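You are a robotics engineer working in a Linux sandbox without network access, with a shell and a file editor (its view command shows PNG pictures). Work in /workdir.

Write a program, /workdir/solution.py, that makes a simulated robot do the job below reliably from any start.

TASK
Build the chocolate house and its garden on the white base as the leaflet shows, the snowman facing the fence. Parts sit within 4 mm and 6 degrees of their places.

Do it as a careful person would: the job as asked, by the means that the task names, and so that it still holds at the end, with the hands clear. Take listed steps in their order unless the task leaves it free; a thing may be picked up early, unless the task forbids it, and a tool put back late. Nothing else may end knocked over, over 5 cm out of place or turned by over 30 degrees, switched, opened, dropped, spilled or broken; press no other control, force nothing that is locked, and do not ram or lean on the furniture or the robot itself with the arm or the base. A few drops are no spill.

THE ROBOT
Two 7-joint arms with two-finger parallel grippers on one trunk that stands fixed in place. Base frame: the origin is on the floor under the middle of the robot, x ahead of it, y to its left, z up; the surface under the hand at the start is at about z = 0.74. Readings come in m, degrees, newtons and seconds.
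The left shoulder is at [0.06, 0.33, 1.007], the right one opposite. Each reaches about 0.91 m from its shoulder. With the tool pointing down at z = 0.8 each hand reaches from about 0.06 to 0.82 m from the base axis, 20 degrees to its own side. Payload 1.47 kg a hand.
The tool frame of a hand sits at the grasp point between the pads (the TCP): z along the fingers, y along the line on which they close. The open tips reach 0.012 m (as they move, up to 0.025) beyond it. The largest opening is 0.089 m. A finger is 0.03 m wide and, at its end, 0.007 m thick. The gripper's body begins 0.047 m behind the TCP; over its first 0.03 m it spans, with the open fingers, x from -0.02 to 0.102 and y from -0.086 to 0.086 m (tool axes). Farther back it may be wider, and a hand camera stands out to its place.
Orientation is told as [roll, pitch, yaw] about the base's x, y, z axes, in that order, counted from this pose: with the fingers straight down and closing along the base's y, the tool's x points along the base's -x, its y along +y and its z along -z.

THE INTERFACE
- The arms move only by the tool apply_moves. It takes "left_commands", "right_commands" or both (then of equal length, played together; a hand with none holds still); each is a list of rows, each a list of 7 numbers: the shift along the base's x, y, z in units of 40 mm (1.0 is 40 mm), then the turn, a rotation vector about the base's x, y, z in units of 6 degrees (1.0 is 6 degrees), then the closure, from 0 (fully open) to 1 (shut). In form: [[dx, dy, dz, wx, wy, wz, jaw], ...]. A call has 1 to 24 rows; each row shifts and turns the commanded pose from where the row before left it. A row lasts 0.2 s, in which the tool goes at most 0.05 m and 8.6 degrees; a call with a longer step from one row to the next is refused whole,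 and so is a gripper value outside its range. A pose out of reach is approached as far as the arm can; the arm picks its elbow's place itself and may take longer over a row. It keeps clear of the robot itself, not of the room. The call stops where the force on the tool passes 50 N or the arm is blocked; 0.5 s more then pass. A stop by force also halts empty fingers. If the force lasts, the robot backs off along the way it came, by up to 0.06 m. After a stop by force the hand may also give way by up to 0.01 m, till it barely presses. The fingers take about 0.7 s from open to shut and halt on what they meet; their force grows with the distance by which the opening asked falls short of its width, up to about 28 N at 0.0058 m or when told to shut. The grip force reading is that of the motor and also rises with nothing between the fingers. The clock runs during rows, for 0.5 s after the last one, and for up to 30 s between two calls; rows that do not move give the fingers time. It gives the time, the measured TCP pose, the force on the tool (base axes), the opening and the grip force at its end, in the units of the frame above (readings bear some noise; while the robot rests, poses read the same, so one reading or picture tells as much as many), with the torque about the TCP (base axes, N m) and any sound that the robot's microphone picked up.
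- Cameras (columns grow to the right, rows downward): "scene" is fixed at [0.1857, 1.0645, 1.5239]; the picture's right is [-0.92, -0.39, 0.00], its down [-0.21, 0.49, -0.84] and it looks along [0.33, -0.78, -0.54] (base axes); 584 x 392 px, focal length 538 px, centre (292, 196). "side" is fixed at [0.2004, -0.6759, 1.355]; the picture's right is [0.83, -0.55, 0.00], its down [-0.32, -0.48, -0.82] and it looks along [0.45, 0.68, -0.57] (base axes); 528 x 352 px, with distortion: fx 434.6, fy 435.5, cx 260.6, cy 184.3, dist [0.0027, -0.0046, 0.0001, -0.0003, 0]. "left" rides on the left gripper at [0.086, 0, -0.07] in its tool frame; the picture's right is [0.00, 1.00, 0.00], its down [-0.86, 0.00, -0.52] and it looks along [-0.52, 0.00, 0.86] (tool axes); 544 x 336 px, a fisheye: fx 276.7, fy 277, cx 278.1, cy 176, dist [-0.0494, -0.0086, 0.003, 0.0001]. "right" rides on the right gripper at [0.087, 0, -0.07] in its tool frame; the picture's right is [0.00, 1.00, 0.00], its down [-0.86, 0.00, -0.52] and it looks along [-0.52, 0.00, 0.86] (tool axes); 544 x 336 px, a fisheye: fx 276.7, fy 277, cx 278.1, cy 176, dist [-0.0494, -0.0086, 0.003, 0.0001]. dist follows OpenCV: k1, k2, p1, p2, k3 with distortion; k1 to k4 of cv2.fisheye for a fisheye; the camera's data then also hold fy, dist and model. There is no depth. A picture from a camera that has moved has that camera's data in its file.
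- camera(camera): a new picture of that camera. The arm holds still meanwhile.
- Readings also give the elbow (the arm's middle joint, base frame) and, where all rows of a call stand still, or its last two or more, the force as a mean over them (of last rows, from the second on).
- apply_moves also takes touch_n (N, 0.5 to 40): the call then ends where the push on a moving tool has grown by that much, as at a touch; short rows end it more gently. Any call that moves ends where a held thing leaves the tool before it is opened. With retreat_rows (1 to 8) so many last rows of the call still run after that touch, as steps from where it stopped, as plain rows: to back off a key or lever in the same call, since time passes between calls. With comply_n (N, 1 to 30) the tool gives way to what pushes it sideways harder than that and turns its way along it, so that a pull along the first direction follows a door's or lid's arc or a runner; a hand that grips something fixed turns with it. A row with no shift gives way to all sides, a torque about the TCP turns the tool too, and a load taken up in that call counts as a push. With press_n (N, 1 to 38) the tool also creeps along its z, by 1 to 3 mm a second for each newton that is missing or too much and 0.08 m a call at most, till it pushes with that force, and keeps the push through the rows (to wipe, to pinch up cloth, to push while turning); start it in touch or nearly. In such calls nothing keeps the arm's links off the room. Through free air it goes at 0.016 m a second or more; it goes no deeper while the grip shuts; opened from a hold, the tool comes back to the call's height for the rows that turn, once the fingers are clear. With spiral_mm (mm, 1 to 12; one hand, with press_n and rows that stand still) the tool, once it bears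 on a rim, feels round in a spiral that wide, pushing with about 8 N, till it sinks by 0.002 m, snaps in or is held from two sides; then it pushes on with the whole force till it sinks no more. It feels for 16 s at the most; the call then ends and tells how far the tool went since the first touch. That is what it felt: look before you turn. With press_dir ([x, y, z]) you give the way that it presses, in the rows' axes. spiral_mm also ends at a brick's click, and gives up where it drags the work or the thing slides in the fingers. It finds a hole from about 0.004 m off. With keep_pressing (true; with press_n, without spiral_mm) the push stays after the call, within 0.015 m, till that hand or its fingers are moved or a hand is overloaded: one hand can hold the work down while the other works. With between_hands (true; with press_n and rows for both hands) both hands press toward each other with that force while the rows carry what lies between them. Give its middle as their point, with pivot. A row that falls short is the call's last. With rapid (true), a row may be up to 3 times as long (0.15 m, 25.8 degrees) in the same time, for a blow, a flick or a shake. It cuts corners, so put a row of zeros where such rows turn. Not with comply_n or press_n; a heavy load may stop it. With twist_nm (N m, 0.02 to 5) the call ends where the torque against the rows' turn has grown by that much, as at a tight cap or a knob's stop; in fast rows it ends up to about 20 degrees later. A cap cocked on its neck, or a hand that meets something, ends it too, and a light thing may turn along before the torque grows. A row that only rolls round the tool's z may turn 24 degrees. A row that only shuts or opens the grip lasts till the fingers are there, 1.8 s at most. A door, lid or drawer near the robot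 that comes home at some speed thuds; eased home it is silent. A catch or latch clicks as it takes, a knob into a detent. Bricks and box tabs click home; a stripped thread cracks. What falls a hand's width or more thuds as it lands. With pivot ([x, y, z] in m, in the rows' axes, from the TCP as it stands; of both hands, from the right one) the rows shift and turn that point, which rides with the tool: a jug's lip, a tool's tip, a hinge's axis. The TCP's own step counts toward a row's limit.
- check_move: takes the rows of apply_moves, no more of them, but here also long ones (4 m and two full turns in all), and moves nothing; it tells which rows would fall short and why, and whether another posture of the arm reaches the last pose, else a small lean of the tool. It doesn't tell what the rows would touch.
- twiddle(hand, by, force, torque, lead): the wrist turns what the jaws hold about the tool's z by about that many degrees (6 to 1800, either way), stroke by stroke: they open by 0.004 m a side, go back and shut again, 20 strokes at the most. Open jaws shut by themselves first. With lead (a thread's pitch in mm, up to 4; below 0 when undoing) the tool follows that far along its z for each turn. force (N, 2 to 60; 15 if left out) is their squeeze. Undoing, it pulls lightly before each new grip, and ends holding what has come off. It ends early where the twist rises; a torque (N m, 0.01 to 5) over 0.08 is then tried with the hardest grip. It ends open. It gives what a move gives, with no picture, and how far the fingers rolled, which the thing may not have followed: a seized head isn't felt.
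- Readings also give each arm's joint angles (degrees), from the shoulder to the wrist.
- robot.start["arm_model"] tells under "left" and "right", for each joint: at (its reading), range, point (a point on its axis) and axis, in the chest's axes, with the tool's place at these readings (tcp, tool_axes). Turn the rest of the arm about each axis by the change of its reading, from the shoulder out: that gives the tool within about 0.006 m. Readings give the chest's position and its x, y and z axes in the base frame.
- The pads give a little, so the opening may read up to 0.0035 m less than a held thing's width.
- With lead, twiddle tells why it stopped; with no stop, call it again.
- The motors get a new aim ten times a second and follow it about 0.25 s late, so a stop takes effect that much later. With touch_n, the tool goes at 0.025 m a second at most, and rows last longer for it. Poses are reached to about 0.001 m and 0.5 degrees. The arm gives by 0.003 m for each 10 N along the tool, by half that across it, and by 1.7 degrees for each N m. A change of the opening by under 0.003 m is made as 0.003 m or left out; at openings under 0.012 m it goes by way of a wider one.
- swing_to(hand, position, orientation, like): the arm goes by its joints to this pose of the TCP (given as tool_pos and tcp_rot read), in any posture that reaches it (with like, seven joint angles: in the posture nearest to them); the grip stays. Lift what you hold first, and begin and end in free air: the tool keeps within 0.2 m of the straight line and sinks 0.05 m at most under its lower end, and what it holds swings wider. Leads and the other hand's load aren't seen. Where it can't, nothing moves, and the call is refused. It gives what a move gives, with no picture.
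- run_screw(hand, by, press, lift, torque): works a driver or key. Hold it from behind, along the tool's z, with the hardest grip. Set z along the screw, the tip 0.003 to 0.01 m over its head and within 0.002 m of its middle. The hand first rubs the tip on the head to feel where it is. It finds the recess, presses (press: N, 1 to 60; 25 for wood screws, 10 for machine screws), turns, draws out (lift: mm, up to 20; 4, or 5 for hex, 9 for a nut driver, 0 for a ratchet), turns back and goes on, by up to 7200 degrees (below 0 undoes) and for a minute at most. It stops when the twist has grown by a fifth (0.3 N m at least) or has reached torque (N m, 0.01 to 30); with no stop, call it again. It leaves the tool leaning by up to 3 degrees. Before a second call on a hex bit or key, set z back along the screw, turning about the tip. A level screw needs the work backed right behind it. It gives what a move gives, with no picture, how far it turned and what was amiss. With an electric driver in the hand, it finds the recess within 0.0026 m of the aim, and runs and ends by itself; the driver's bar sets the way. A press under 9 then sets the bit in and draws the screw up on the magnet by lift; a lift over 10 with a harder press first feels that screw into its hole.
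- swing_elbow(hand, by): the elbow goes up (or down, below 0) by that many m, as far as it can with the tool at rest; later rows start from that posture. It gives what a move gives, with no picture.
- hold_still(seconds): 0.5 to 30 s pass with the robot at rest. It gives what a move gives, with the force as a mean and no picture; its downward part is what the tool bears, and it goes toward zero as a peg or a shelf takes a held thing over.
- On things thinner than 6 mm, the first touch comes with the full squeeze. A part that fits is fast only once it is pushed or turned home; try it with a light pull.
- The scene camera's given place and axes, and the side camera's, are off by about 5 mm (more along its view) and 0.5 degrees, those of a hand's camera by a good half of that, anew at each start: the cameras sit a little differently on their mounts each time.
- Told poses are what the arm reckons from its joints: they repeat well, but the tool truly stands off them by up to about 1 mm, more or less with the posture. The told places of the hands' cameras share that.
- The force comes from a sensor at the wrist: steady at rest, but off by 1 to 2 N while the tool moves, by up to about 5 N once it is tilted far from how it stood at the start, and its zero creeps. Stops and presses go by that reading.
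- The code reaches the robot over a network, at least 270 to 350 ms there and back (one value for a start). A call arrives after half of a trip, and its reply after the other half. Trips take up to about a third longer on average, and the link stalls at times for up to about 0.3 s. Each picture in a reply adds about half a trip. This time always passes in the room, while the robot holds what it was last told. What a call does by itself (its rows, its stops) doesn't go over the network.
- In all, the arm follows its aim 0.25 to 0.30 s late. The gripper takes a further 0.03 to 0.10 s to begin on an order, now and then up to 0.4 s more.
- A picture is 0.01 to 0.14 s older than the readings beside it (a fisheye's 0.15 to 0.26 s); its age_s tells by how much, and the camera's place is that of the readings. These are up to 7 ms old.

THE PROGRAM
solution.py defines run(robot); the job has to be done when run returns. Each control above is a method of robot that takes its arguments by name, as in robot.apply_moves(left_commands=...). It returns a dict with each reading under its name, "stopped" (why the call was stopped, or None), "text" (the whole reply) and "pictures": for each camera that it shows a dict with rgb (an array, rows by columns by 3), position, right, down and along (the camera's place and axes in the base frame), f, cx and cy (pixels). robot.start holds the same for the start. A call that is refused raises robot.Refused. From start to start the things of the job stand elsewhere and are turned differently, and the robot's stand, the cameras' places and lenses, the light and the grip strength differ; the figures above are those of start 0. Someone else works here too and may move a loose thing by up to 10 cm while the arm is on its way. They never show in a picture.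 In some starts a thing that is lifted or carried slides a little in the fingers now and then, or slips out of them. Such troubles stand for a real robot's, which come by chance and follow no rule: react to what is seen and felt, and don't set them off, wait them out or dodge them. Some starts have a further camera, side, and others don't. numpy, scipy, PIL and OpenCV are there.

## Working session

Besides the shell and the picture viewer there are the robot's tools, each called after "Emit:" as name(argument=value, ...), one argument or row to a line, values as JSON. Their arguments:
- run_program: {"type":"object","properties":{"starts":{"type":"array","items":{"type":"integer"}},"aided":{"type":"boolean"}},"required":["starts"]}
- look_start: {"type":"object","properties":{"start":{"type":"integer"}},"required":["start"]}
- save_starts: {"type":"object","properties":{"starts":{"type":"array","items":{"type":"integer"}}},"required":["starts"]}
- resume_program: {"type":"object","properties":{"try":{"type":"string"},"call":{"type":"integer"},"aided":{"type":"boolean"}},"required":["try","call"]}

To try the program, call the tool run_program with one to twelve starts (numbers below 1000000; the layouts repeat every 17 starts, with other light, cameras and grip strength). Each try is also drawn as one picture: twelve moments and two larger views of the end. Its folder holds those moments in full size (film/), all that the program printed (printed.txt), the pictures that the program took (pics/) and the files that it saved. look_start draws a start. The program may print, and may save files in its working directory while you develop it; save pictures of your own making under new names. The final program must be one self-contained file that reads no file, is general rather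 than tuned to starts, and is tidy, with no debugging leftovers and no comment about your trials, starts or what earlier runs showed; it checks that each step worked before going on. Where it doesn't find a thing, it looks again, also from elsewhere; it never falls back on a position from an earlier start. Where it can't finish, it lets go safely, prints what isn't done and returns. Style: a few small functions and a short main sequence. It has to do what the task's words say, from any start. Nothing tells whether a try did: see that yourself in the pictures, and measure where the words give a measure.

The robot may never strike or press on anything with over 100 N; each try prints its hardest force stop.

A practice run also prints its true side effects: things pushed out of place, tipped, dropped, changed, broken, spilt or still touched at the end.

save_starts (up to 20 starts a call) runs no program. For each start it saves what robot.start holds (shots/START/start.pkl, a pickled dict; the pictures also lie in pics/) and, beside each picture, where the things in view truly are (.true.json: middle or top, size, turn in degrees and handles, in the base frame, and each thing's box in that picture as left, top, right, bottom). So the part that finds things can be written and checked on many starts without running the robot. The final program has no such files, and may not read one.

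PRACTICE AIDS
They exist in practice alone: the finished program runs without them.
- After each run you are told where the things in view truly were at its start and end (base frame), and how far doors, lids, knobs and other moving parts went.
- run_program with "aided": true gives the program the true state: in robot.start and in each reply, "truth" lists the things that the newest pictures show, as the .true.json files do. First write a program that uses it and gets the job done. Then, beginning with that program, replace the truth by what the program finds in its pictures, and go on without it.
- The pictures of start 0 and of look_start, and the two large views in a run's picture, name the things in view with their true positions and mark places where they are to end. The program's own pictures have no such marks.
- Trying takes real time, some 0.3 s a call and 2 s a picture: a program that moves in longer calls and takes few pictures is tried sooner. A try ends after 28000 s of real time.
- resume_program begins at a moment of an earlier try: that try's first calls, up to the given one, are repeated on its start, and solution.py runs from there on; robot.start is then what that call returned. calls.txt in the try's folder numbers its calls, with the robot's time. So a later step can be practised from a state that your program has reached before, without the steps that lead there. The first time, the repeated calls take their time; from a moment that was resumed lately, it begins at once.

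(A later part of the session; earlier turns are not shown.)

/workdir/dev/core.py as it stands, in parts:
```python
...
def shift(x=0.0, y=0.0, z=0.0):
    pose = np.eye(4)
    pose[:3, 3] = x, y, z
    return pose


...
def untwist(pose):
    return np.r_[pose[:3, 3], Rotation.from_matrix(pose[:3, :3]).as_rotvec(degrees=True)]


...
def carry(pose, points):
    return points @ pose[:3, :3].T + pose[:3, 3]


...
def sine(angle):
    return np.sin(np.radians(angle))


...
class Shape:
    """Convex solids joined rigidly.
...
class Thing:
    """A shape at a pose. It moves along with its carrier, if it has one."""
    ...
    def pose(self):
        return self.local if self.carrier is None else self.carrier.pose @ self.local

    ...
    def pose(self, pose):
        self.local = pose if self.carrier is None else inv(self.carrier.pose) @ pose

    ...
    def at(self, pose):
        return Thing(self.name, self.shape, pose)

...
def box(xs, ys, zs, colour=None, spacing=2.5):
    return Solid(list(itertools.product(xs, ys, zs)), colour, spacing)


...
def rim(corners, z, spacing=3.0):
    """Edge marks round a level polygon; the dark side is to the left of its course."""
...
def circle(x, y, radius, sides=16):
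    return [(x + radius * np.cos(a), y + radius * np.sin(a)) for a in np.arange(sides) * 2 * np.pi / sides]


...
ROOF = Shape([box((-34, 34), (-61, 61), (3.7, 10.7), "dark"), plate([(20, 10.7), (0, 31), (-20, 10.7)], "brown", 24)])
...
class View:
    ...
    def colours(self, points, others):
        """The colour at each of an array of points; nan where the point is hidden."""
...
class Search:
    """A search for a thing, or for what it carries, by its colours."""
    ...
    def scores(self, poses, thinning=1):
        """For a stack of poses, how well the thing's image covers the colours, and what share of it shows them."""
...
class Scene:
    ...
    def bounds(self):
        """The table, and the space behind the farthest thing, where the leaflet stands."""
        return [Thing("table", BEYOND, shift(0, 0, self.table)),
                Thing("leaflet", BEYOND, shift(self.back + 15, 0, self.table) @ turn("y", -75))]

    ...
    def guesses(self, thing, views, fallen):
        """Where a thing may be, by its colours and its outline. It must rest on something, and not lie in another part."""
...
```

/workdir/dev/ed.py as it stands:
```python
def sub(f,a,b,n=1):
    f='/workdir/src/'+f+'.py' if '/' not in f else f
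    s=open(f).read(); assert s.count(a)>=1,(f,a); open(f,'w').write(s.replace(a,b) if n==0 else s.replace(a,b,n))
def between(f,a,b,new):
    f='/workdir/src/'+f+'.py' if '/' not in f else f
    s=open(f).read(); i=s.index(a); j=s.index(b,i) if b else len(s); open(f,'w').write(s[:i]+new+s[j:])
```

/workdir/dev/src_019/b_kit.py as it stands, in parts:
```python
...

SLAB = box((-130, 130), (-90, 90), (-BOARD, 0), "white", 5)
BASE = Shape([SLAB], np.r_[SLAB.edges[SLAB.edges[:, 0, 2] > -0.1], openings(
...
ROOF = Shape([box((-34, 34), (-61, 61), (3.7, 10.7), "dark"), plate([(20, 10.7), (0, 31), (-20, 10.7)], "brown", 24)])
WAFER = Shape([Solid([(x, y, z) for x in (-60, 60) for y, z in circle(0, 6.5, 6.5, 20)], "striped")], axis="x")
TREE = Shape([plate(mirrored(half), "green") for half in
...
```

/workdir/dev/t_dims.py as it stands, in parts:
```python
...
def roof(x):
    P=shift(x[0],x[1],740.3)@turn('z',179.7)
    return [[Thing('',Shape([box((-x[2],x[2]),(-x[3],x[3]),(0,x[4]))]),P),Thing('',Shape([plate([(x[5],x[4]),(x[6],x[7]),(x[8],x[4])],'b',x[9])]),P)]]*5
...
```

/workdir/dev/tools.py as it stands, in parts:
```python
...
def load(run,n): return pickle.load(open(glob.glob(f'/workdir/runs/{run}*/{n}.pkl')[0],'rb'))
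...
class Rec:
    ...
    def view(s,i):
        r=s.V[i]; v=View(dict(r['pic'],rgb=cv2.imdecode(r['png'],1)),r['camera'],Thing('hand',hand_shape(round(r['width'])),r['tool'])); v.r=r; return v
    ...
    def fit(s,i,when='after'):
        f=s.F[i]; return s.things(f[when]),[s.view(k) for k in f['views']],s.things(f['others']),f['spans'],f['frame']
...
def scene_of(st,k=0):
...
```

View /workdir/v/m1.png

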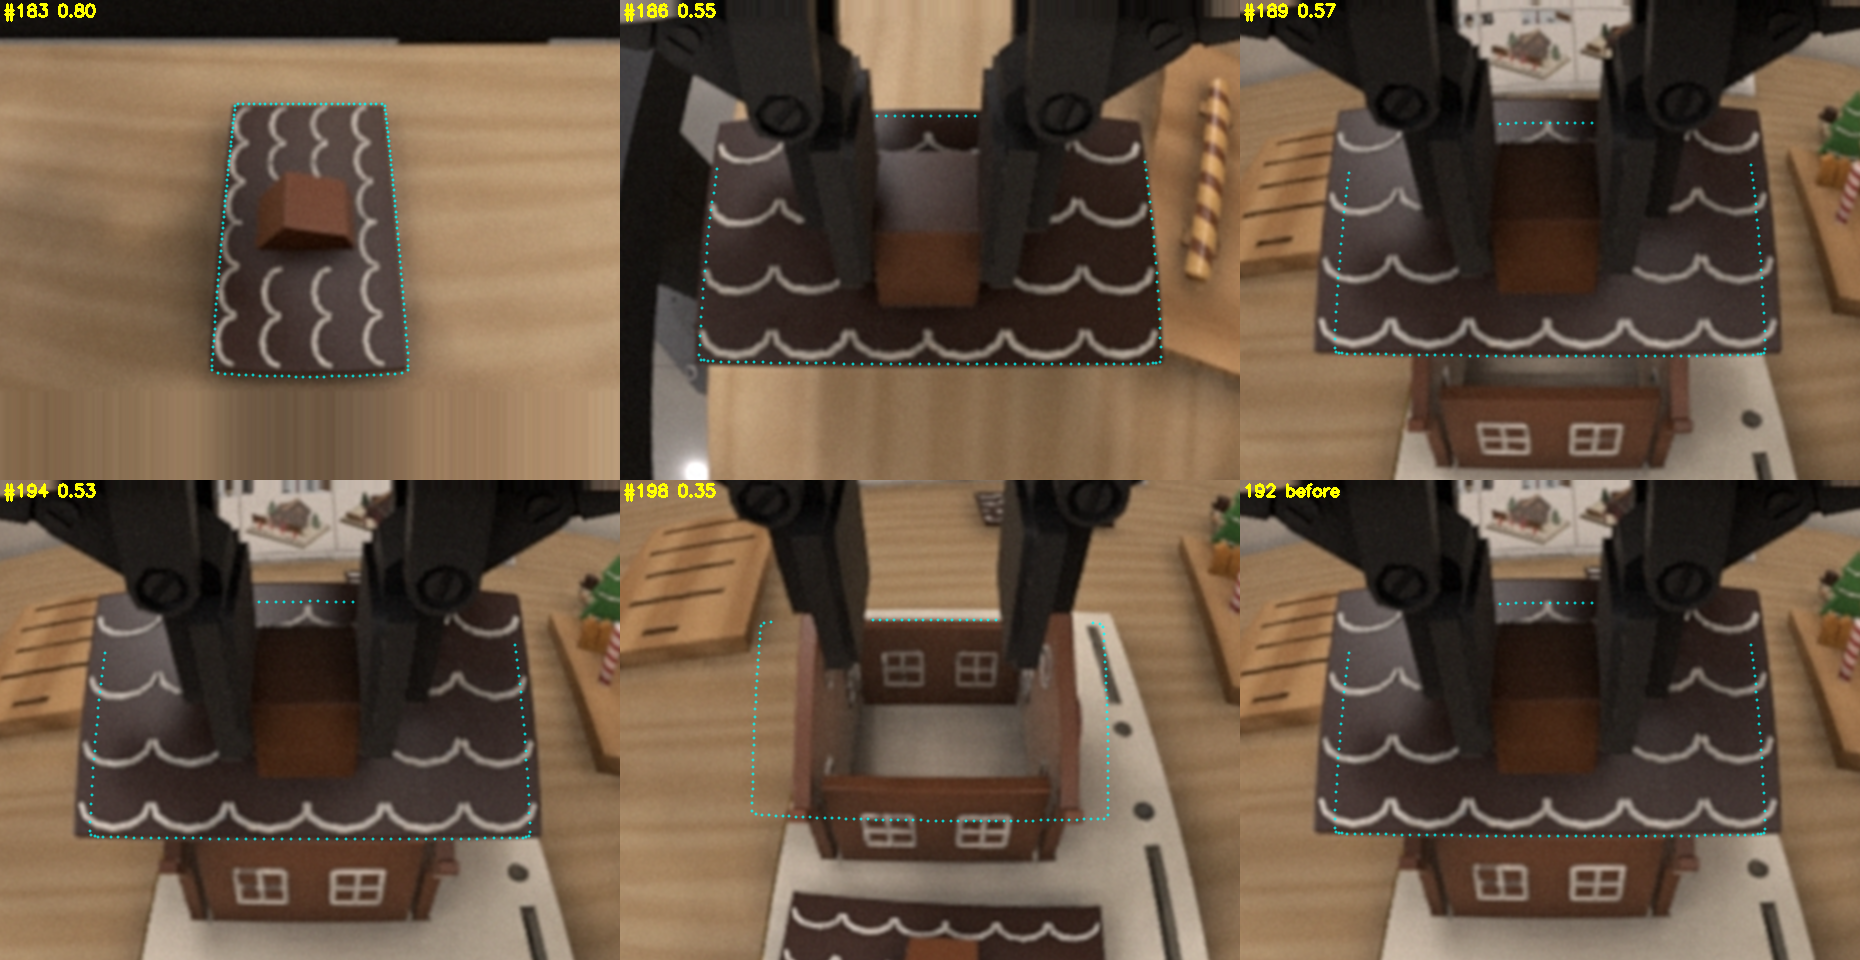

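```bash
cd /workdir; ls runs | tr '\n' ' '; echo; grep -h -A22 INSPECT runs/019*/log.txt | grep "fit#" | awk '{n=$3; for(i=4;i<=NF;i++){if($i=="share"){s=$(i+1)}}; if($3=="snowman'"'"'s"||$3=="side"||$3=="candy") n=$4; a[n]=a[n]" "s} END{for(k in a) print k, a[k]}'
cat > dev/t_roof.py <<'E'
from tools import *
import sys
KIND={'ROOF':'roof','BODY':"snowman's body",'HEAD':"snowman's head"}[sys.argv[1]]
for run in sorted(glob.glob('/workdir/runs/019*')):
    r=Rec(run.split('/')[-1]); last=None
    for i,f in enumerate(r.F):
        if f['before'] and f['before'][0][0]==KIND and tuple(f['spans'])==(0,0,7,0,0,0) and last!=f['views']:
            last=f['views']; (t,),(v,),o,_,_=r.fit(i,'before')
            out=[]
            for slid in (0,6,12):
                g=t.at(shift(0,0,-slid)@t.pose); sh=fit(g,[v],o,(4,0.5,5,0.2,3,0.2) if KIND=='roof' else (2,0.5,5,0,0,0)); out.append('%.2f %s'%(sh,untwist(inv(t.pose)@g.pose)[[0,2,4]].round(1)))
            print(run[-2:],i,f['views'],'old %.2f %.1f/%.2f %.1f'%(f['share'],untwist(inv(t.pose)@f['after'][0][2])[2],r.F[i+1]['share'],untwist(inv(t.pose)@r.F[i+1]['after'][0][2])[2]),' | '.join(out))
E
dev/py dev/t_roof.py ROOF
```

```text
002_start0 003_start0 004_start0 005_start0 006_start0 007_start0 008_start0 009_start0 010_start0 011_start0 012_start0 012_start1 012_start2 013_start0 013_start1 013_start13 013_start3 013_start4 013_start9 014_start3 014_start4 014_start9 015_start0 015_start3 015_start4 015_start9 016_start0 016_start2 016_start4 016_start6 017_start1 017_start10 017_start11 017_start12 017_start14 017_start15 017_start16 017_start2 017_start5 017_start6 017_start7 017_start8 018_start0 018_start1 018_start11 018_start2 018_start3 018_start4 018_start5 018_start7 018_start8 018_start9 019_start17 019_start18 019_start19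 019_start20 019_start21 019_start22 019_start23 019_start24 
gable  0.74 0.75 0.69 0.65 0.65 0.54 0.60 0.57 0.61 0.63 0.66 0.55 0.63 0.48 0.52
fence  0.90 0.89 0.74 0.72 0.78 0.93 0.86 0.81 0.80 0.82 0.90 0.62 0.88 0.74
pads  0.74 0.61
base  0.96 0.94 0.84 0.86 0.95 0.88 0.80 0.87 0.84 0.88
body  0.86 0.83 0.61 0.74 0.74 0.79 0.79 0.70
wall  0.87
tree  0.88 0.84 0.86 0.82 0.91 0.80 0.85 0.80 0.86 0.79 0.88 0.84 0.75 0.73 0.90 0.87
wafer  0.81 0.86 0.83 0.61 0.67 0.52 0.46 0.76 0.70 0.66 0.60
roof  0.61 0.65 0.63 0.68 0.67 0.66 0.57 0.70 0.59 0.99 0.98 0.99 0.99 0.92 0.94 0.48 0.30 0.54 0.54 0.59 0.73 0.53 0.59 0.65 0.73 0.64 0.56
stick  0.80 0.84 0.65 0.84 0.66 0.62 0.68 0.84 0.80 0.72 0.76 0.50 0.68
head  0.80 0.79 0.87 0.87 0.82 0.84 0.58 0.07 0.84 0.68 0.77 0.78 0.72 0.78 0.83
tray  0.78 0.79 0.86 0.86 0.84 0.84
door  0.84 0.88 0.88 0.70 0.89 0.98 0.70
17 165 [62] old 0.81 -0.4/0.81 -0.4 0.90 [ 0.5 -1.2 -0.4] | 0.90 [ 0.5 -1.3 -0.4] | 0.65 [ 0.7 -4.  -0.5]
17 168 [63] old 0.68 -0.2/0.66 -0.3 0.94 [ 0.7 -0.9  0.3] | 0.94 [ 0.8 -1.   0.3] | 0.49 [ 1.7 -7.8 -1.3]
17 173 [64] old 0.71 -0.7/0.70 -0.7 0.81 [ 1.  -0.8  0.4] | 0.81 [ 1.  -0.8  0.4] | 0.52 [ 1.9 -8.  -1.7]
17 251 [77] old 0.92 -2.2/0.92 -2.2 0.96 [ 0.  -2.3 -0.3] | 0.96 [ 0.  -2.4 -0.3] | 0.93 [ 0.  -2.5  0.1]
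17 254 [78] old 0.68 -0.2/0.75 -0.5 0.86 [ 0.5 -0.3  0. ] | 0.86 [ 0.5 -0.3  0. ] | 0.50 [  1.6 -14.    1.1]
17 259 [79] old 0.97 -0.2/0.97 -0.2 0.89 [-0.3  0.2 -0.3] | 0.89 [-0.2  0.1 -0.3] | 0.59 [  0.9 -13.2  -1.7]
18 151 [58] old 0.56 1.1/0.50 -1.8 0.90 [ 1.5 -1.7  0. ] | 0.90 [ 1.6 -1.7  0. ] | 0.58 [ 3.6 -5.2 -0.8]
18 154 [59] old 0.76 -0.2/0.76 -0.2 0.89 [ 1.7 -3.  -0.1] | 0.88 [ 1.7 -3.  -0.1] | 0.73 [ 2.7 -5.3  0.1]
18 157 [60] old 0.82 0.1/0.35 -5.1 0.92 [ 1.9 -2.7 -0.7] | 0.83 [ 0.9 -2.6  1.6] | 0.76 [ 3.2 -5.6 -0.5]
18 167 [65] old 0.53 -1.8/0.55 -1.8 0.91 [0.2 1.7 1. ] | 0.67 [-2.1 -3.3 -3.6] | 0.65 [-2.2 -3.5 -3.8]
18 170 [66] old 0.64 0.2/0.38 -14.5 0.64 [-2.1 -1.4 -3.8] | 0.75 [-1.3  0.2 -0.2] | 0.42 [ 9.8 -1.5  0.3]
18 175 [67] old 0.61 -0.1/0.61 -0.2 0.66 [-3.1  0.1  0.3] | 0.71 [-1.3  0.  -0.1] | 0.47 [10.9 -2.5 -4. ]
18 188 [72] old 0.53 0.6/0.42 -7.4 0.82 [-1.7 -1.2  0.2] | 0.81 [-1.7 -1.3  0.1] | 0.58 [-5.5 -9.2 -3.8]
18 191 [73] old 0.70 -0.1/0.45 -8.8 0.61 [ 4.3 -1.7  0.7] | 0.56 [ 6.8 -2.6 -3. ] | 0.55 [ 7.  -2.3 -3.2]
18 196 [74] old 0.67 0.0/0.43 -2.8 0.77 [-1.5 -1.6  0.2] | 0.77 [-1.5 -1.6  0.2] | 0.48 [11.3 -2.8  4.2]
19 150 [59] old 0.61 -0.1/0.16 -5.2 0.77 [-1.4 -1.2  0.6] | 0.77 [-1.4 -1.2  0.5] | 0.59 [-3.5 -7.3 -4. ]
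19 153 [60] old 0.66 -0.1/0.23 -5.6 0.79 [-1.3 -1.1  0.4] | 0.79 [-1.3 -1.1  0.4] | 0.40 [ 7.  -2.3 -1.2]
19 158 [61] old 0.69 -0.1/0.25 -4.9 0.60 [-6.4 -0.9  0.1] | 0.79 [-1.2 -1.   0.4] | 0.32 [ 6.5 -2.4  1.5]
19 171 [66] old 0.52 0.0/0.33 -3.4 0.88 [ 0.7 -2.7  1.7] | 0.87 [ 0.7 -2.8  1.8] | 0.77 [ 1.  -4.2  1.4]
19 174 [67] old 0.54 -3.1/0.53 -3.2 0.76 [ 0.8 -2.2 -0.3] | 0.70 [ 2.1 -2.  -0.9] | 0.46 [ 1.5 -4.5  1.4]
19 179 [68] old 0.75 1.4/0.29 -9.9 0.81 [ 2.1  1.  -0.9] | 0.81 [ 2.1  0.9 -0.9] | 0.58 [ 2.1 -0.6  0.6]
20 168 [63] old 0.70 0.3/0.26 -6.4 0.79 [-1.5 -0.9  0.2] | 0.79 [-1.5 -0.9  0.2] | 0.60 [-3.6 -6.9 -4.4]
20 171 [64] old 0.71 -0.0/0.18 -6.6 0.74 [-1.3 -1.   0.1] | 0.74 [-1.3 -1.1  0.1] | 0.55 [-3.1 -6.7 -4.6]
20 174 [65] old 0.80 -0.0/0.22 -6.7 0.80 [-1.3 -1.1  0.2] | 0.80 [-1.4 -1.1  0.2] | 0.57 [-3.1 -6.7 -4.6]
20 184 [70] old 0.62 -4.6/0.65 -4.7 0.86 [ 0.8 -2.3  0.5] | 0.84 [ 0.8 -2.4  0.4] | 0.61 [-3.1 -5.5 -2.2]
20 187 [71] old 0.47 0.1/0.56 -11.3 0.71 [-3.4  2.2  0.3] | 0.88 [0.8 2.1 0.4] | 0.39 [ 8.6 -7.1  0.1]
20 192 [72] old 0.54 3.5/0.22 -13.4 0.50 [-4.4  6.7  2.9] | 0.57 [-0.1  0.8  0.1] | 0.29 [  9.8 -14.5   0.7]
20 330 [106] old 0.28 0.5/0.22 -7.2 0.67 [ 1.8 -1.4  1. ] | 0.67 [ 1.9 -1.4  1. ] | 0.25 [-2.9 -5.5  1. ]
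20 333 [107] old 0.38 -0.5/0.34 -3.0 0.71 [ 1.9 -1.9  1.3] | 0.80 [ 3.1 -1.9 -0.2] | 0.70 [ 5.  -3.9  0.2]
20 338 [108] old 0.54 0.4/0.42 -2.7 0.69 [ 2.9 -1.3 -0.1] | 0.70 [ 3.  -1.4 -0.1] | 0.59 [ 4.7 -3.1 -0.6]
20 357 [116] old 0.48 2.2/0.30 -6.4 0.69 [-3.3 -0.6  2.8] | 0.71 [-3.7 -1.   3. ] | 0.52 [-2.6 -3.8 -3.2]
20 360 [117] old 0.48 -4.1/0.48 -4.1 0.75 [-2.7 -3.6  0.7] | 0.61 [ 6.6 -3.8  0.3] | 0.61 [ 6.6 -3.8  0.3]
20 365 [118] old 0.47 1.2/0.29 -5.8 0.64 [-1.7  0.5  0.7] | 0.49 [ 5.2  0.1 -1.5] | 0.37 [  6.9 -15.8  -1.2]
21 159 [58] old 0.81 0.3/0.82 0.2 0.89 [ 0.6 -0.9 -0. ] | 0.89 [ 0.6 -1.  -0. ] | 0.76 [ 1.2 -4.4 -1.3]
21 162 [59] old 0.86 -0.7/0.86 -0.7 0.97 [ 0.4 -1.3 -0.2] | 0.97 [ 0.4 -1.3 -0.2] | 0.64 [ 0.9 -4.8 -0.5]
21 165 [60] old 0.83 0.1/0.83 0.1 0.91 [ 0.5 -0.6 -0.2] | 0.91 [ 0.5 -0.6 -0.2] | 0.61 [ 1.4 -6.3 -2.6]
21 175 [65] old 0.27 -1.6/0.31 -1.7 0.64 [-2.9 -1.9  0.2] | 0.88 [ 0.7 -2.   0.2] | 0.62 [-2.2 -4.2 -2. ]
21 178 [66] old 0.66 -1.0/0.70 -1.1 0.88 [ 0.6 -0.5  0.3] | 0.88 [ 0.6 -0.6  0.2] | 0.88 [ 0.6 -0.6  0.2]
21 183 [67] old 0.62 0.1/0.35 -13.7 0.67 [-3.   0.5  0.3] | 0.86 [0.6 0.5 0.3] | 0.35 [11.7 -2.7 -3.7]
21 196 [72] old 0.91 -0.8/0.92 -0.9 0.97 [ 0.3 -1.5 -0.5] | 0.97 [ 0.4 -1.6 -0.4] | 0.82 [ 0.4 -3.4  0. ]
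21 199 [73] old 0.96 -0.5/0.96 -0.5 0.96 [ 0.1 -0.6 -0. ] | 0.96 [ 0.1 -0.7  0. ] | 0.44 [ 1.6 -3.8 -1.2]
21 204 [74] old 0.68 -0.2/0.52 -4.1 0.79 [-0.7 -0.2 -0. ] | 0.80 [-0.6 -0.3 -0. ] | 0.51 [ 1.8 -6.7 -2.1]
22 185 [69] old 0.69 0.2/0.69 0.2 0.77 [-1.1 -0.6  0.1] | 0.75 [-1.1 -0.7 -0. ] | 0.58 [-3.1 -6.5 -4.5]
22 188 [70] old 0.79 -0.0/0.79 -0.0 0.84 [-1.1 -0.8  0.3] | 0.84 [-1.1 -0.8  0.3] | 0.62 [-5.8 -9.2 -3.1]
22 191 [71] old 0.74 0.0/0.74 0.0 0.80 [-1.1 -0.8  0.3] | 0.80 [-1.1 -0.8  0.3] | 0.57 [-5.8 -9.3 -3.1]
22 201 [76] old 0.50 -2.7/0.50 -2.8 0.88 [ 0.8 -2.6 -0. ] | 0.62 [-2.5 -2.7 -0.1] | 0.60 [-2.2 -4.8 -1.4]
22 204 [77] old 0.56 -0.5/0.57 -0.6 0.69 [-2.8 -0.5  0.2] | 0.70 [-1.2 -0.6  0. ] | 0.50 [ 8.9 -1.6 -0.2]
22 209 [78] old 0.61 -0.1/0.63 -0.1 0.72 [-2.  -0.4 -2.3] | 0.65 [-1.3  0.1  0. ] | 0.51 [11.4 -1.5 -0.3]
22 222 [83] old 0.74 0.1/0.83 -0.0 0.95 [-1.5 -1.2  0.8] | 0.95 [-1.5 -1.3  0.8] | 0.60 [-3.9 -5.5  1.6]
22 225 [84] old 0.77 -0.1/0.26 -10.8 0.91 [-1.6 -1.5  1.2] | 0.91 [-1.6 -1.5  1.2] | 0.34 [ 6.6 -1.9 -3.3]
22 230 [85] old 0.71 0.0/0.53 -0.9 0.84 [-1.3 -1.3  0.5] | 0.83 [-1.3 -1.3  0.4] | 0.57 [ 8.  -1.6  0.6]
23 153 [58] old 0.58 0.7/0.88 -0.0 0.95 [-1.5 -1.2  0.6] | 0.95 [-1.5 -1.2  0.6] | 0.59 [-3.4 -5.9 -0.9]
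23 156 [59] old 0.51 0.7/0.47 -1.0 0.73 [-0.4  0.3 -0.1] | 0.73 [-1.4 -1.   0.6] | 0.43 [ 5.8 -2.  -2.5]
23 161 [60] old 0.70 0.0/0.31 -2.9 0.76 [-1.4 -1.6  0.7] | 0.77 [-1.4 -1.6  0.7] | 0.38 [10.8 -3.1  3. ]
23 174 [65] old 0.51 0.8/0.17 -6.0 0.79 [-1.8 -1.7  0.1] | 0.70 [-3.4 -1.8  3.2] | 0.64 [-0.1 -4.2 -6.5]
23 177 [66] old 0.55 -0.0/0.21 -6.4 0.65 [0.4 1.  0.7] | 0.65 [-2.9 -1.9  3. ] | 0.62 [-2.6 -5.3 -2.5]
23 180 [67] old 0.60 -0.2/0.25 -4.6 0.43 [-7.1  0.5 -1.7] | 0.66 [-2.7 -1.7  3.2] | 0.62 [-1.9 -5.5 -3.9]
23 190 [72] old 0.70 -4.1/0.67 -4.3 0.90 [ 0.9 -2.   0.2] | 0.64 [-3.9 -2.   0.1] | 0.60 [-3.  -4.2 -4.9]
23 193 [73] old 0.75 1.6/0.48 -9.7 0.86 [0.1 1.7 0.3] | 0.86 [0.1 1.7 0.2] | 0.55 [10.4 -0.4  0.3]
23 198 [74] old 0.84 -0.1/0.84 -0.1 0.68 [-3.9  0.2  0.2] | 0.86 [0.  0.1 0.5] | 0.67 [11.4  0.  -0.2]
24 163 [63] old 0.36 -0.9/0.27 -13.8 0.88 [-3.2 -0.8 -0. ] | 0.88 [-3.2 -0.8 -0. ] | 0.32 [ -2.9 -14.   -3.1]
24 166 [64] old 0.41 -5.3/0.42 -10.1 0.50 [ 4.5  5.8 -2.4] | 0.86 [-3.4 -9.9 -2.2] | 0.86 [-3.5 -9.9 -2.2]
24 169 [65] old 0.49 4.9/0.19 -16.4 0.83 [-3.9 -0.1 -2. ] | 0.83 [-3.9 -0.2 -2. ] | 0.22 [ -0.7 -16.1   1.3]
24 179 [70] old 0.48 -1.3/0.52 -1.5 0.65 [-1.5 -4.  -2.9] | 0.66 [-1.5 -4.2 -2.9] | 0.63 [-1.5 -4.3 -2.7]
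24 182 [71] old 0.50 0.1/0.50 0.1 0.68 [-2.3 -0.8  0.1] | 0.72 [-0.3 -0.9  0.1] | 0.66 [ 1.6 -2.7  0.1]
24 187 [72] old 0.70 -0.7/0.70 -0.7 0.70 [-2.3 -0.9  0.3] | 0.73 [-0.3 -1.   0.3] | 0.71 [ 2.9 -1.1  0.3]
24 200 [77] old 0.81 0.5/0.84 0.4 0.94 [-1.3 -0.8  0.5] | 0.93 [-1.3 -0.8  0.5] | 0.59 [-3.7 -5.5  0.4]
24 203 [78] old 0.60 -6.8/0.60 -6.8 0.68 [-7.  -6.7 -2.1] | 0.74 [ 0.  -6.6 -1.5] | 0.64 [ 1.2 -6.4 -3.1]
24 208 [79] old 0.61 0.2/0.35 -19.8 0.72 [ 1.3  0.5 -3.2] | 0.65 [ 0.3  0.4 -2.3] | 0.45 [ 6.8 -4.4  0.2]
```

```bash
cd /workdir; cat > /tmp/a.py <<'E'
from tools import *
S=8
xs=np.arange(-38,38,1/S); ys=np.arange(-65,65,1/S)
P=np.stack(list(np.meshgrid(xs,ys,indexing='ij'))+[np.full((len(xs),len(ys)),11.0)],-1)
acc=[]
for run in sorted(glob.glob('/workdir/runs/019*')):
    r=Rec(run.split('/')[-1])
    for i,f in enumerate(r.F):
        if f['before'] and f['before'][0][0]=='roof' and len(f['views'])==2 and max(f['spans'])<=1 and f['share']>.7:
            (t,),vs,o,_,_=r.fit(i)
            for v in vs:
                d=Thing('d',Shape(ROOF.solids[1:]),t.pose)
                c=v.colours(carry(t.pose,P),[d,v.hand]).mean(2); c/=np.nanpercentile(c,97); acc.append(np.float32(c))
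print(len(acc)); m=np.nanmedian(acc,0); np.save('/tmp/ice.npy',m)
im=cv2.cvtColor(np.uint8(np.nan_to_num(m).clip(0,1.2)*210),cv2.COLOR_GRAY2BGR)
for x,y,z in [(x + 6 * abs(np.sin(np.pi * y / 19.5)) ** 0.7, y, 11) for x in (-27, -9.6, 7.8, 25.2) for y in np.r_[-58:-19:1.5, 20:59:1.5]]:
    cv2.circle(im,(int((y+65)*S),int((x+38)*S)),1,(0,0,255),-1)
cv2.rectangle(im,(4*S,4*S),(126*S,72*S),(0,255,255),1)
cv2.imwrite('v/m1.png',im)
E
dev/py /tmp/a.py 2>&1 | tail -1
```

```text
46
```

View /workdir/v/m1.png

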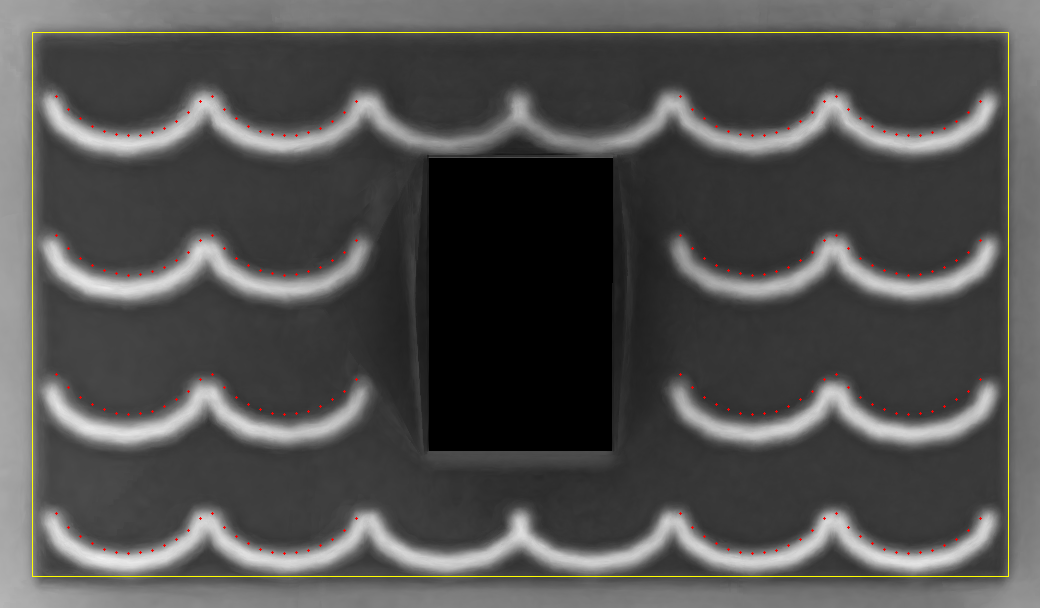

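```bash
cd /workdir; cat > /tmp/a.py <<'E'
from tools import *
from scipy.optimize import minimize
S=8; m=np.nan_to_num(np.load('/tmp/ice.npy')); m=ndimage.gaussian_filter(m,3)
def pts(p):
    a=np.radians(np.linspace(-65,65,14))
    return np.array([(x+p[4]*(np.cos(t)-1),p[5]*k+p[6]*np.sin(t)) for x in p[:4] for k in (-2.5,-1.5,1.5,2.5) for t in a])
def f(p):
    q=pts(p); return -ndimage.map_coordinates(m,[(q[:,0]+38)*S,(q[:,1]+65)*S],order=1).mean()
r=minimize(f,[-19.8,-1.8,16.2,32.4,6,19.6,9.8],method='Powell'); print(r.x,r.fun)
col=m[:,int((65+49)*S)]; print([(i/S-38) for i in range(1,len(col)) if (col[i]-.56)*(col[i-1]-.56)<0])
E
dev/py /tmp/a.py
```

```text
[-19.97  -1.88  16.21  32.25   6.7   19.63   9.68] -0.9286479
[-36.375, -21.25, -18.625, -3.125, -0.5, 15.0, 17.625, 31.0, 33.75, 36.625]
```

```bash
cd /workdir; cat > /tmp/e.py <<'E'
from ed import *
sub('src/b_kit.py','''SLAB = box(''','''def scallop(x, y):
    """Marks along both sides of an arc of icing on a roof."""
    return np.concatenate([rim([(x + (6.7 + side) * sine(90 + angle), y - np.sign(side) * (9.7 + side) * sine(angle))
                                for angle in range(-60, 61, 24)], 11, 5)[:5] for side in (1.2, -1.2)])


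SLAB = box(''')
sub('src/b_kit.py','''WAFER = Shape(''','''ICING = Shape(ROOF.solids, np.concatenate([scallop(x, side * y) for x in (-26.7, -8.6, 9.5, 25.6)
                                           for y in (29.4, 49.1) for side in (-1, 1)]))
WAFER = Shape(''')
E
dev/py /tmp/e.py; dev/build.sh; cat > dev/t_roof.py <<'E'
from tools import *
import sys
for run in sorted(glob.glob('/workdir/runs/019*')):
    r=Rec(run.split('/')[-1]); last=None
    for i,f in enumerate(r.F):
        if f['before'] and f['before'][0][0]=='roof' and tuple(f['spans'])==(0,0,7,0,0,0) and last!=f['views']:
            first=last is None or f['views'][0]>last[0]+1; last=f['views']; (t,),(v,),o,_,_=r.fit(i,'before')
            if first: L=inv(v.hand.pose)@t.pose; print()
            t.pose=v.hand.pose@L
            out=[]
            for slid in (0,6,12):
                g=Thing('i',ICING,t.pose@shift(0,0,-slid)); sh=fit(g,[v],o,(5,1,5,0.2,2,0.2)); out.append('%.2f %s'%(sh,untwist(inv(t.pose)@g.pose)[[0,1,2,4]].round(1)))
            print(run[-2:],f['views'],' | '.join(out),end='\n')
E
dev/py dev/t_roof.py | grep .
```

```text
1678 solution.py
17 [62] 1.00 [ 1.   0.2 -0.2 -0.9] | 1.00 [ 1.1  0.2 -0.2 -0.9] | 1.00 [ 1.1  0.2 -0.3 -0.9]
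17 [63] 1.00 [ 1.1 -0.  -0.3 -1.2] | 1.00 [ 1.1 -0.  -0.4 -1.2] | 1.00 [ 1.1 -0.  -0.5 -1.3]
17 [64] 1.00 [ 1.1 -0.  -0.3 -1.2] | 1.00 [ 1.1 -0.  -0.3 -1.2] | 1.00 [ 1.1 -0.  -0.4 -1.2]
17 [77] 1.00 [ 0.6  0.2 -1.2 -0.9] | 1.00 [ 0.7  0.2 -1.3 -0.9] | 1.00 [ 0.7  0.2 -1.5 -1. ]
17 [78] 0.96 [ 0.4  0.4 -1.3 -1. ] | 0.99 [ 0.5  0.4 -1.4 -1.1] | 0.99 [ 0.5  0.4 -1.5 -1.1]
17 [79] 0.97 [ 0.5  0.4 -1.3 -1. ] | 0.99 [ 0.5  0.4 -1.5 -1. ] | 0.99 [ 0.5  0.4 -1.5 -1. ]
18 [58] 1.00 [ 1.4  0.2 -0.8 -0.2] | 1.00 [ 1.5  0.2 -1.  -0.2] | 0.97 [ 1.7  0.2 -1.2 -0.3]
18 [59] 1.00 [ 1.2  0.1 -0.8 -0.5] | 0.99 [ 1.3  0.1 -0.9 -0.5] | 0.97 [ 1.5  0.1 -1.1 -0.6]
18 [60] 1.00 [ 1.2  0.1 -0.7 -0.3] | 1.00 [ 1.2  0.1 -0.8 -0.3] | 0.99 [ 1.3  0.1 -0.9 -0.3]
18 [65] 0.98 [-0.2 -0.2 -0.9  0. ] | 0.98 [-0.2 -0.2 -1.2 -0.2] | 0.99 [-0.1 -0.2 -1.4 -0.5]
18 [66] 0.96 [-0.3  0.  -0.8  0. ] | 0.95 [-0.2  0.  -1.1 -0.3] | 0.95 [-0.2  0.  -1.4 -0.5]
18 [67] 0.98 [-0.3 -0.  -0.9 -0. ] | 0.98 [-0.2 -0.  -1.2 -0.3] | 0.95 [-0.2 -0.  -1.5 -0.5]
18 [72] 0.97 [-0.8  0.  -0.3  0.7] | 0.96 [-0.9  0.  -0.4  0.7] | 0.27 [ 8.3  0.8 -8.6  0.5]
18 [73] 0.88 [-0.8 -0.2  0.1  1.1] | 0.88 [-0.9 -0.1 -0.   1.1] | 0.33 [ 8.9  0.2 -8.4  0.6]
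18 [74] 0.87 [-0.8 -0.1  0.1  1.1] | 0.87 [-0.9 -0.1  0.   1.1] | 0.47 [-1.8 -0.1 -1.2  0.7]
19 [59] 0.90 [-0.5  0.   0.2  0.8] | 0.89 [-0.5  0.   0.1  0.8] | 0.12 [  3.4  -0.1 -12.3   1.1]
19 [60] 0.96 [-0.5 -0.  -0.3  1.2] | 0.94 [-0.6 -0.  -0.4  1.2] | 0.23 [ 7.9  0.7 -9.   1.5]
19 [61] 0.94 [-0.5  0.  -0.3  1.2] | 0.94 [-0.6  0.  -0.4  1.2] | 0.27 [11.1 -0.3 -6.1  0.2]
19 [66] 0.96 [ 1.1  0.4 -0.7 -0.9] | 0.97 [ 1.2  0.4 -0.8 -0.9] | 0.97 [ 1.2  0.4 -0.9 -1. ]
19 [67] 0.96 [ 1.1  0.3 -1.  -0.8] | 0.96 [ 1.2  0.3 -1.1 -0.9] | 0.94 [ 1.2  0.3 -1.3 -0.9]
19 [68] 0.93 [ 1.1  0.3 -1.  -0.9] | 0.97 [ 1.2  0.3 -1.1 -1. ] | 0.94 [ 1.2  0.3 -1.2 -1. ]
20 [63] 0.98 [-0.7 -0.  -0.1  0.9] | 0.97 [-0.8 -0.  -0.2  0.9] | 0.22 [ 8.   0.3 -8.4  0.8]
20 [64] 0.94 [-0.4 -0.1  0.4  1. ] | 0.94 [-0.5 -0.1  0.3  1. ] | 0.16 [  5.2  -0.1 -10.8   0.8]
20 [65] 0.94 [-0.4 -0.1  0.4  1. ] | 0.94 [-0.4 -0.1  0.3  1. ] | 0.28 [10.9  0.6 -5.8  0.8]
20 [70] 0.97 [ 0.2 -0.3 -1.   1.2] | 0.96 [ 0.2 -0.3 -1.1  1.1] | 0.96 [ 0.2 -0.3 -1.2  1. ]
20 [71] 0.99 [ 0.  -0.2 -0.9  1.7] | 0.99 [ 0.1 -0.2 -1.   1.6] | 0.99 [ 0.1 -0.2 -1.1  1.5]
20 [72] 0.98 [ 0.1 -0.3 -1.   1.6] | 0.98 [ 0.1 -0.3 -1.1  1.5] | 0.97 [ 0.1 -0.3 -1.2  1.3]
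20 [106] 0.97 [ 0.6  0.   0.  -0.1] | 0.97 [ 0.8  0.1 -0.1 -0.1] | 0.18 [-5.1 -0.6 -8.1 -1.9]
20 [107] 0.96 [ 0.4  0.1 -0.1 -0.1] | 0.95 [ 0.5  0.1 -0.1 -0.1] | 0.26 [-3.3 -0.2 -8.4 -1.2]
20 [108] 0.94 [ 0.4  0.1  0.  -0.3] | 0.94 [ 0.5  0.1 -0.  -0.3] | 0.26 [-3.1 -0.  -8.6 -1.3]
20 [116] 0.98 [-1.3 -0.1 -0.4  0.9] | 1.00 [-1.4 -0.1 -0.4  0.9] | 0.26 [10.9 -0.2 -5.3  0.1]
20 [117] 0.82 [-1.3 -0.2  0.2  1.4] | 0.82 [-1.3 -0.2  0.2  1.4] | 0.22 [  5.3   1.2 -10.7   1.8]
20 [118] 0.81 [-1.3 -0.2  0.2  1.4] | 0.81 [-1.3 -0.2  0.2  1.4] | 0.31 [ 9.6  1.3 -6.6  1.4]
21 [58] 0.99 [ 1.   0.3  0.1 -0.8] | 0.99 [ 1.1  0.3 -0.  -0.9] | 0.99 [ 1.1  0.3 -0.2 -0.9]
21 [59] 0.99 [ 0.8  0.1 -0.  -0.8] | 1.00 [ 0.9  0.1 -0.1 -0.8] | 1.00 [ 0.9  0.1 -0.2 -0.9]
21 [60] 1.00 [ 0.9  0.2 -0.1 -0.9] | 1.00 [ 0.9  0.2 -0.2 -0.9] | 1.00 [ 0.9  0.1 -0.3 -0.9]
21 [65] 0.94 [ 0.  -0.3 -1.1  0.2] | 0.93 [ 0.1 -0.3 -1.3 -0.1] | 0.92 [ 0.2 -0.3 -1.6 -0.4]
21 [66] 0.87 [-0.1 -0.2 -1.1  0.2] | 0.84 [-0.1 -0.2 -1.4 -0.2] | 0.83 [-0.  -0.2 -1.8 -0.5]
21 [67] 0.89 [-0.1 -0.  -1.   0.1] | 0.88 [-0.1 -0.1 -1.3 -0.2] | 0.88 [-0.  -0.1 -1.7 -0.6]
21 [72] 0.96 [ 0.8  0.2 -0.5 -0.7] | 0.96 [ 0.8  0.2 -0.6 -0.7] | 0.96 [ 0.8  0.2 -0.7 -0.8]
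21 [73] 1.00 [ 0.5  0.3 -0.7 -0.6] | 1.00 [ 0.5  0.3 -0.8 -0.6] | 1.00 [ 0.6  0.3 -0.9 -0.6]
21 [74] 1.00 [ 0.5  0.2 -0.7 -0.6] | 1.00 [ 0.5  0.2 -0.8 -0.6] | 1.00 [ 0.6  0.3 -0.9 -0.6]
22 [69] 0.95 [-0.2 -0.3  0.4  1. ] | 0.95 [-0.3 -0.2  0.4  1.1] | 0.14 [  1.9  -0.2 -13.1   0.9]
22 [70] 0.95 [-0.3 -0.   0.3  1. ] | 0.95 [-0.3 -0.   0.2  1. ] | 0.16 [  2.1  -0.3 -12.9   1.5]
22 [71] 0.92 [-0.2 -0.1  0.3  1. ] | 0.92 [-0.3 -0.1  0.3  1. ] | 0.21 [ 6.6  0.  -9.   1.1]
22 [76] 0.97 [-0.  -0.1 -1.5  0.4] | 0.97 [ 0.  -0.1 -1.7  0.2] | 0.95 [ 0.1 -0.1 -1.9 -0. ]
22 [77] 0.94 [-0.1 -0.3 -1.4  0.5] | 0.93 [-0.1 -0.3 -1.6  0.2] | 0.92 [-0.  -0.3 -1.9 -0.1]
22 [78] 0.95 [-0.1 -0.3 -1.4  0.6] | 0.93 [-0.1 -0.3 -1.7  0.3] | 0.93 [-0.  -0.3 -2.  -0. ]
22 [83] 1.00 [-0.7 -0.3 -0.2  1.1] | 1.00 [-0.8 -0.3 -0.2  1.2] | 1.00 [-0.9 -0.3 -0.3  1.2]
22 [84] 0.97 [-0.8 -0.2  0.1  1.4] | 0.97 [-0.8 -0.2  0.   1.4] | 0.98 [-0.8 -0.2 -0.   1.4]
22 [85] 0.95 [-0.8 -0.2  0.1  1.4] | 0.95 [-0.8 -0.2  0.   1.4] | 0.95 [-0.8 -0.2 -0.   1.5]
23 [58] 1.00 [-0.9 -0.2 -0.3  0.9] | 1.00 [-1.  -0.2 -0.4  0.9] | 0.99 [-1.  -0.2 -0.5  0.9]
23 [59] 0.85 [-0.6 -0.3  0.4  0.9] | 0.86 [-0.6 -0.3  0.3  0.9] | 0.94 [-0.8 -0.2  0.2  0.9]
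23 [60] 0.88 [-0.6 -0.3  0.4  0.9] | 0.91 [-0.7 -0.3  0.3  0.9] | 0.95 [-0.8 -0.2  0.1  0.9]
23 [65] 0.98 [-1.   0.1 -0.8  0.6] | 0.96 [-1.   0.1 -0.9  0.6] | 0.33 [11.8  0.4 -5.5 -0.6]
23 [66] 0.97 [-0.9  0.3 -0.7  0.7] | 0.98 [-1.   0.3 -0.8  0.8] | 0.25 [10.   0.2 -7.   0.1]
23 [67] 0.98 [-0.8  0.3 -0.6  0.7] | 0.97 [-0.9  0.2 -0.7  0.7] | 0.19 [ 7.1  0.7 -9.5  0.9]
23 [72] 0.93 [ 0.2  0.2 -1.   1.2] | 0.93 [ 0.2  0.2 -1.1  1.2] | 0.94 [ 0.2  0.2 -1.2  1.1]
23 [73] 1.00 [ 0.2  0.1 -1.   1.1] | 0.98 [ 0.1  0.1 -1.1  1.1] | 0.98 [ 0.1  0.1 -1.2  1. ]
23 [74] 0.98 [ 0.1  0.1 -1.   1.3] | 0.98 [ 0.1  0.1 -1.1  1.2] | 0.98 [ 0.1  0.1 -1.2  1.2]
24 [63] 0.96 [-1.7 -0.3 -0.2  0.5] | 0.97 [-1.8 -0.3 -0.2  0.5] | 0.31 [ 5.4  0.1 -6.3  0.6]
24 [64] 0.89 [-1.9 -0.4 -9.6 -1.4] | 0.91 [-2.3 -0.3 -9.8 -1.4] | 0.91 [-2.4 -0.3 -9.9 -1.3]
24 [65] 0.86 [-1.8 -0.5 -9.5 -1.5] | 0.88 [-2.4 -0.3 -9.8 -1.4] | 0.89 [-2.5 -0.3 -9.9 -1.4]
24 [70] 0.99 [ 0.6 -0.2 -0.7  0.4] | 0.99 [ 0.6 -0.2 -0.9  0.1] | 0.98 [ 0.7 -0.2 -1.1 -0.2]
24 [71] 0.99 [ 0.5 -0.2 -0.8  0.6] | 0.99 [ 0.6 -0.2 -1.1  0.2] | 0.95 [ 0.7 -0.2 -1.4 -0.2]
24 [72] 0.99 [ 0.5 -0.2 -0.8  0.6] | 1.00 [ 0.6 -0.2 -1.1  0.3] | 1.00 [ 0.6 -0.2 -1.4 -0.1]
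24 [77] 1.00 [-0.6 -0.2  0.3  1. ] | 0.99 [-0.7 -0.2  0.3  1. ] | 0.98 [-0.7 -0.2  0.2  1.1]
24 [78] 0.97 [ 0.6 -0.1 -4.8 -1.1] | 0.97 [ 0.6 -0.1 -4.8 -1.1] | 0.98 [ 0.6 -0.1 -4.9 -1.1]
24 [79] 0.96 [ 0.7 -0.1 -4.7 -1.2] | 0.96 [ 0.7 -0.1 -4.7 -1.2] | 0.97 [ 0.7 -0.1 -4.8 -1.2]
```

```bash
cd /workdir; cat dev/t_init.py; cat > dev/t_base.py <<'E'
from tools import *
for run in ('019_start18','019_start19','019_start20','019_start21'):
    r=Rec(run)
    for i,f in enumerate(r.F):
        if f.get('find')==0 and i>30:
            sc=scene_of(f['state']); vs=[r.view(k) for k in f['views']]; t=sc.base; p=t.pose
            known=[o for o in sc.things if o is not t and o.carrier is not t]+sc.bounds()[:1]
            s=Search(t,[t],vs,known,sc.table); print(run,i,'at true',s.scores(p[None]))
            s=Search(t,[t],vs,known+[o for o in sc.things if o.carrier is t],sc.table); print('   with riders known',s.scores(p[None]))
            for g in sc.guesses(t,vs,False): print('   ',np.round(g[:3],2),g.place,untwist(inv(p)@t.pose))
E
dev/py dev/t_base.py
```

```text
from t_fall import *
# replay the first finds of recorded runs and compare with the state that the run went on with
for r in sys.argv[1:]:
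    R=Rec(r); F=[f for f in R.F if 'find' in f]; out=[]; t0=time.time()
    ref=scene_of(sorted(R.d['states'].items())[0][1][1]) if R.d['states'] else None
    for f in F[:7]:
        sc=scene_of(f['state']); th=sc.things[f['find']]; vs=[R.view(i) for i in f['views']]
        G=sorted(sc.guesses(th,vs,False),key=lambda g:-g.merit)
        if not G: out.append(th.name[-4:]+' NONE'); continue
        sc.adopt(th,G[0]); g=G[0]
        e=min((gap(o.pose,th.pose) for o in ref.things if o.name==th.name),key=lambda e:norm(e[:3])) if ref else np.zeros(6)
        out.append('%s m%.1f s%.2f p%.2f d%.0f/%.0f'%(th.name[-4:],g.merit,g.share,g.purity,norm(e[:3]),e[5]))
    if ref:
        w=ref.parts(WAFERS)[0]; p=w.pose; w.state=None,shift(0,0,0),False
        G=sorted(ref.guesses(w,vs,True),key=lambda g:-g.merit)
        out.append('wafer '+' '.join('m%.2f s%.2f p%.2f d%.0f'%(g.merit,g.share,g.purity,norm(g.place-carry(p,WAFER.middle))) for g in G[:1]))
    print(r[9:],'%.0fs'%(time.time()-t0),' | '.join(out),flush=True)
019_start18 382 at true (array([-0.39], dtype=float32), array([0.28], dtype=float32))
   with riders known (array([0.67], dtype=float32), array([0.5], dtype=float32))
    [0.   0.41 0.35] [916.86 135.23 747.52] [476.27 109.61   0.08   0.     0.    23.68]
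    [0.01 0.56 0.37] [930.54 273.32 747.52] [ 472.49  248.32    0.08   -0.     -0.   -169.34]
    [0.   0.34 0.3 ] [886.82 270.27 747.52] [429.5  239.8    0.08   0.     0.   -60.73]
    [0.   0.49 0.33] [883.89 241.07 747.52] [ 430.26  210.46    0.08   -0.     -0.   -149.88]
    [0.   0.35 0.38] [911.03 252.32 747.52] [455.77 225.03   0.08   0.     0.    29.29]
    [0.01 0.59 0.35] [941.79 276.97 747.52] [ 483.18  253.36    0.08   -0.     -0.   -174.82]
    [0.   0.35 0.34] [951.09 145.23 747.52] [ 508.98  123.83    0.08   -0.     -0.   -157.37]
    [0.   0.47 0.36] [927.35 144.47 747.52] [485.52 120.1    0.08   0.     0.    32.25]
019_start19 363 at true (array([-0.51], dtype=float32), array([0.28], dtype=float32))
   with riders known (array([0.72], dtype=float32), array([0.5], dtype=float32))
    [0.   0.22 0.47] [869.91 175.2  747.87] [ -67.22  309.37    0.07   -0.     -0.   -173.73]
    [0.01 0.32 0.41] [855.15 193.82 747.87] [-85.9  294.68   0.07   0.     0.     5.72]
    [0.01 0.47 0.34] [887.09 198.91 747.87] [-90.87 326.64   0.07   0.     0.    -5.08]
    [0.01 0.26 0.4 ] [901.87 227.1  747.87] [-118.99  341.54    0.07    0.      0.     82.12]
    [0.01 0.33 0.39] [855.29 172.03 747.87] [-64.1  294.74   0.07   0.     0.     4.81]
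    [0.01 0.31 0.49] [869.74 166.91 747.87] [-58.94 309.17   0.07   0.     0.   179.78]
    [0.   0.4  0.37] [903.   163.5  747.87] [-55.39 342.42   0.07   0.     0.    76.01]
    [0.02 0.59 0.39] [891.99  99.76 747.87] [   8.3   331.15    0.07   -0.     -0.   -166.16]
    [0.   0.23 0.39] [889.21 127.72 747.87] [-19.66 328.48   0.07   0.     0.     3.3 ]
019_start20 199 at true (array([-0.24], dtype=float32), array([0.32], dtype=float32))
   with riders known (array([0.75], dtype=float32), array([0.46], dtype=float32))
    [0.   0.27 0.45] [965.28 144.51 747.94] [521.29  57.39   0.19   0.     0.   164.05]
    [0.01 0.49 0.41] [963.95 132.77 747.94] [521.44  45.58   0.19   0.     0.   -28.94]
    [0.   0.31 0.45] [970.36 144.31 747.94] [526.35  57.83   0.19   0.     0.   163.66]
    [0.01 0.52 0.4 ] [962.79 132.64 747.94] [520.3   45.3    0.19   0.     0.   -29.65]
    [0.   0.2  0.43] [926.31 120.16 747.94] [485.68  28.35   0.19   0.     0.    85.73]
    [0.   0.27 0.37] [901.81 110.2  747.94] [462.62  15.39   0.19   0.     0.   -85.07]
    [0.   0.33 0.46] [982.85 125.47 747.94] [541.11  40.71   0.19   0.     0.    10.99]
    [0.   0.33 0.43] [998.65 116.36 747.94] [ 557.92   33.65    0.19   -0.     -0.   -172.49]
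    [0.   0.35 0.38] [903.89 179.61 747.94] [455.98  84.51   0.19   0.     0.   -85.53]
    [0.   0.24 0.4 ] [893.01 123.33 747.94] [452.24  27.31   0.19  -0.    -0.   -98.02]
    [0.   0.28 0.42] [919.02 116.96 747.94] [478.84  24.25   0.19   0.     0.    81.77]
019_start21 403 at true (array([-1.4], dtype=float32), array([0.15], dtype=float32))
   with riders known (array([-0.19], dtype=float32), array([0.27], dtype=float32))
    [0.   0.28 0.46] [951.19  36.   748.21] [-355.74 -206.72    0.44    0.      0.      8.43]
    [0.01 0.43 0.45] [940.96  26.65 748.21] [-350.73 -193.79    0.44   -0.     -0.   -174.97]
    [0.   0.24 0.5 ] [966.66  33.13 748.21] [-370.86 -211.04    0.44   -0.     -0.   -167.57]
    [0.   0.32 0.46] [911.63   7.49 748.21] [-332.99 -163.59    0.44    0.      0.    -80.28]
    [0.   0.22 0.47] [969.94 106.94 748.21] [-340.96 -278.59    0.44    0.      0.     19.9 ]
    [0.   0.27 0.45] [961.82 105.18 748.21] [-334.46 -273.4     0.44   -0.     -0.   -161.29]
    [0.   0.29 0.45] [949.23  82.89 748.21] [-333.11 -247.84    0.44    0.      0.     23.9 ]
    [0.   0.31 0.45] [948.68  71.08 748.21] [-337.88 -237.02    0.44   -0.     -0.   -154.49]
```

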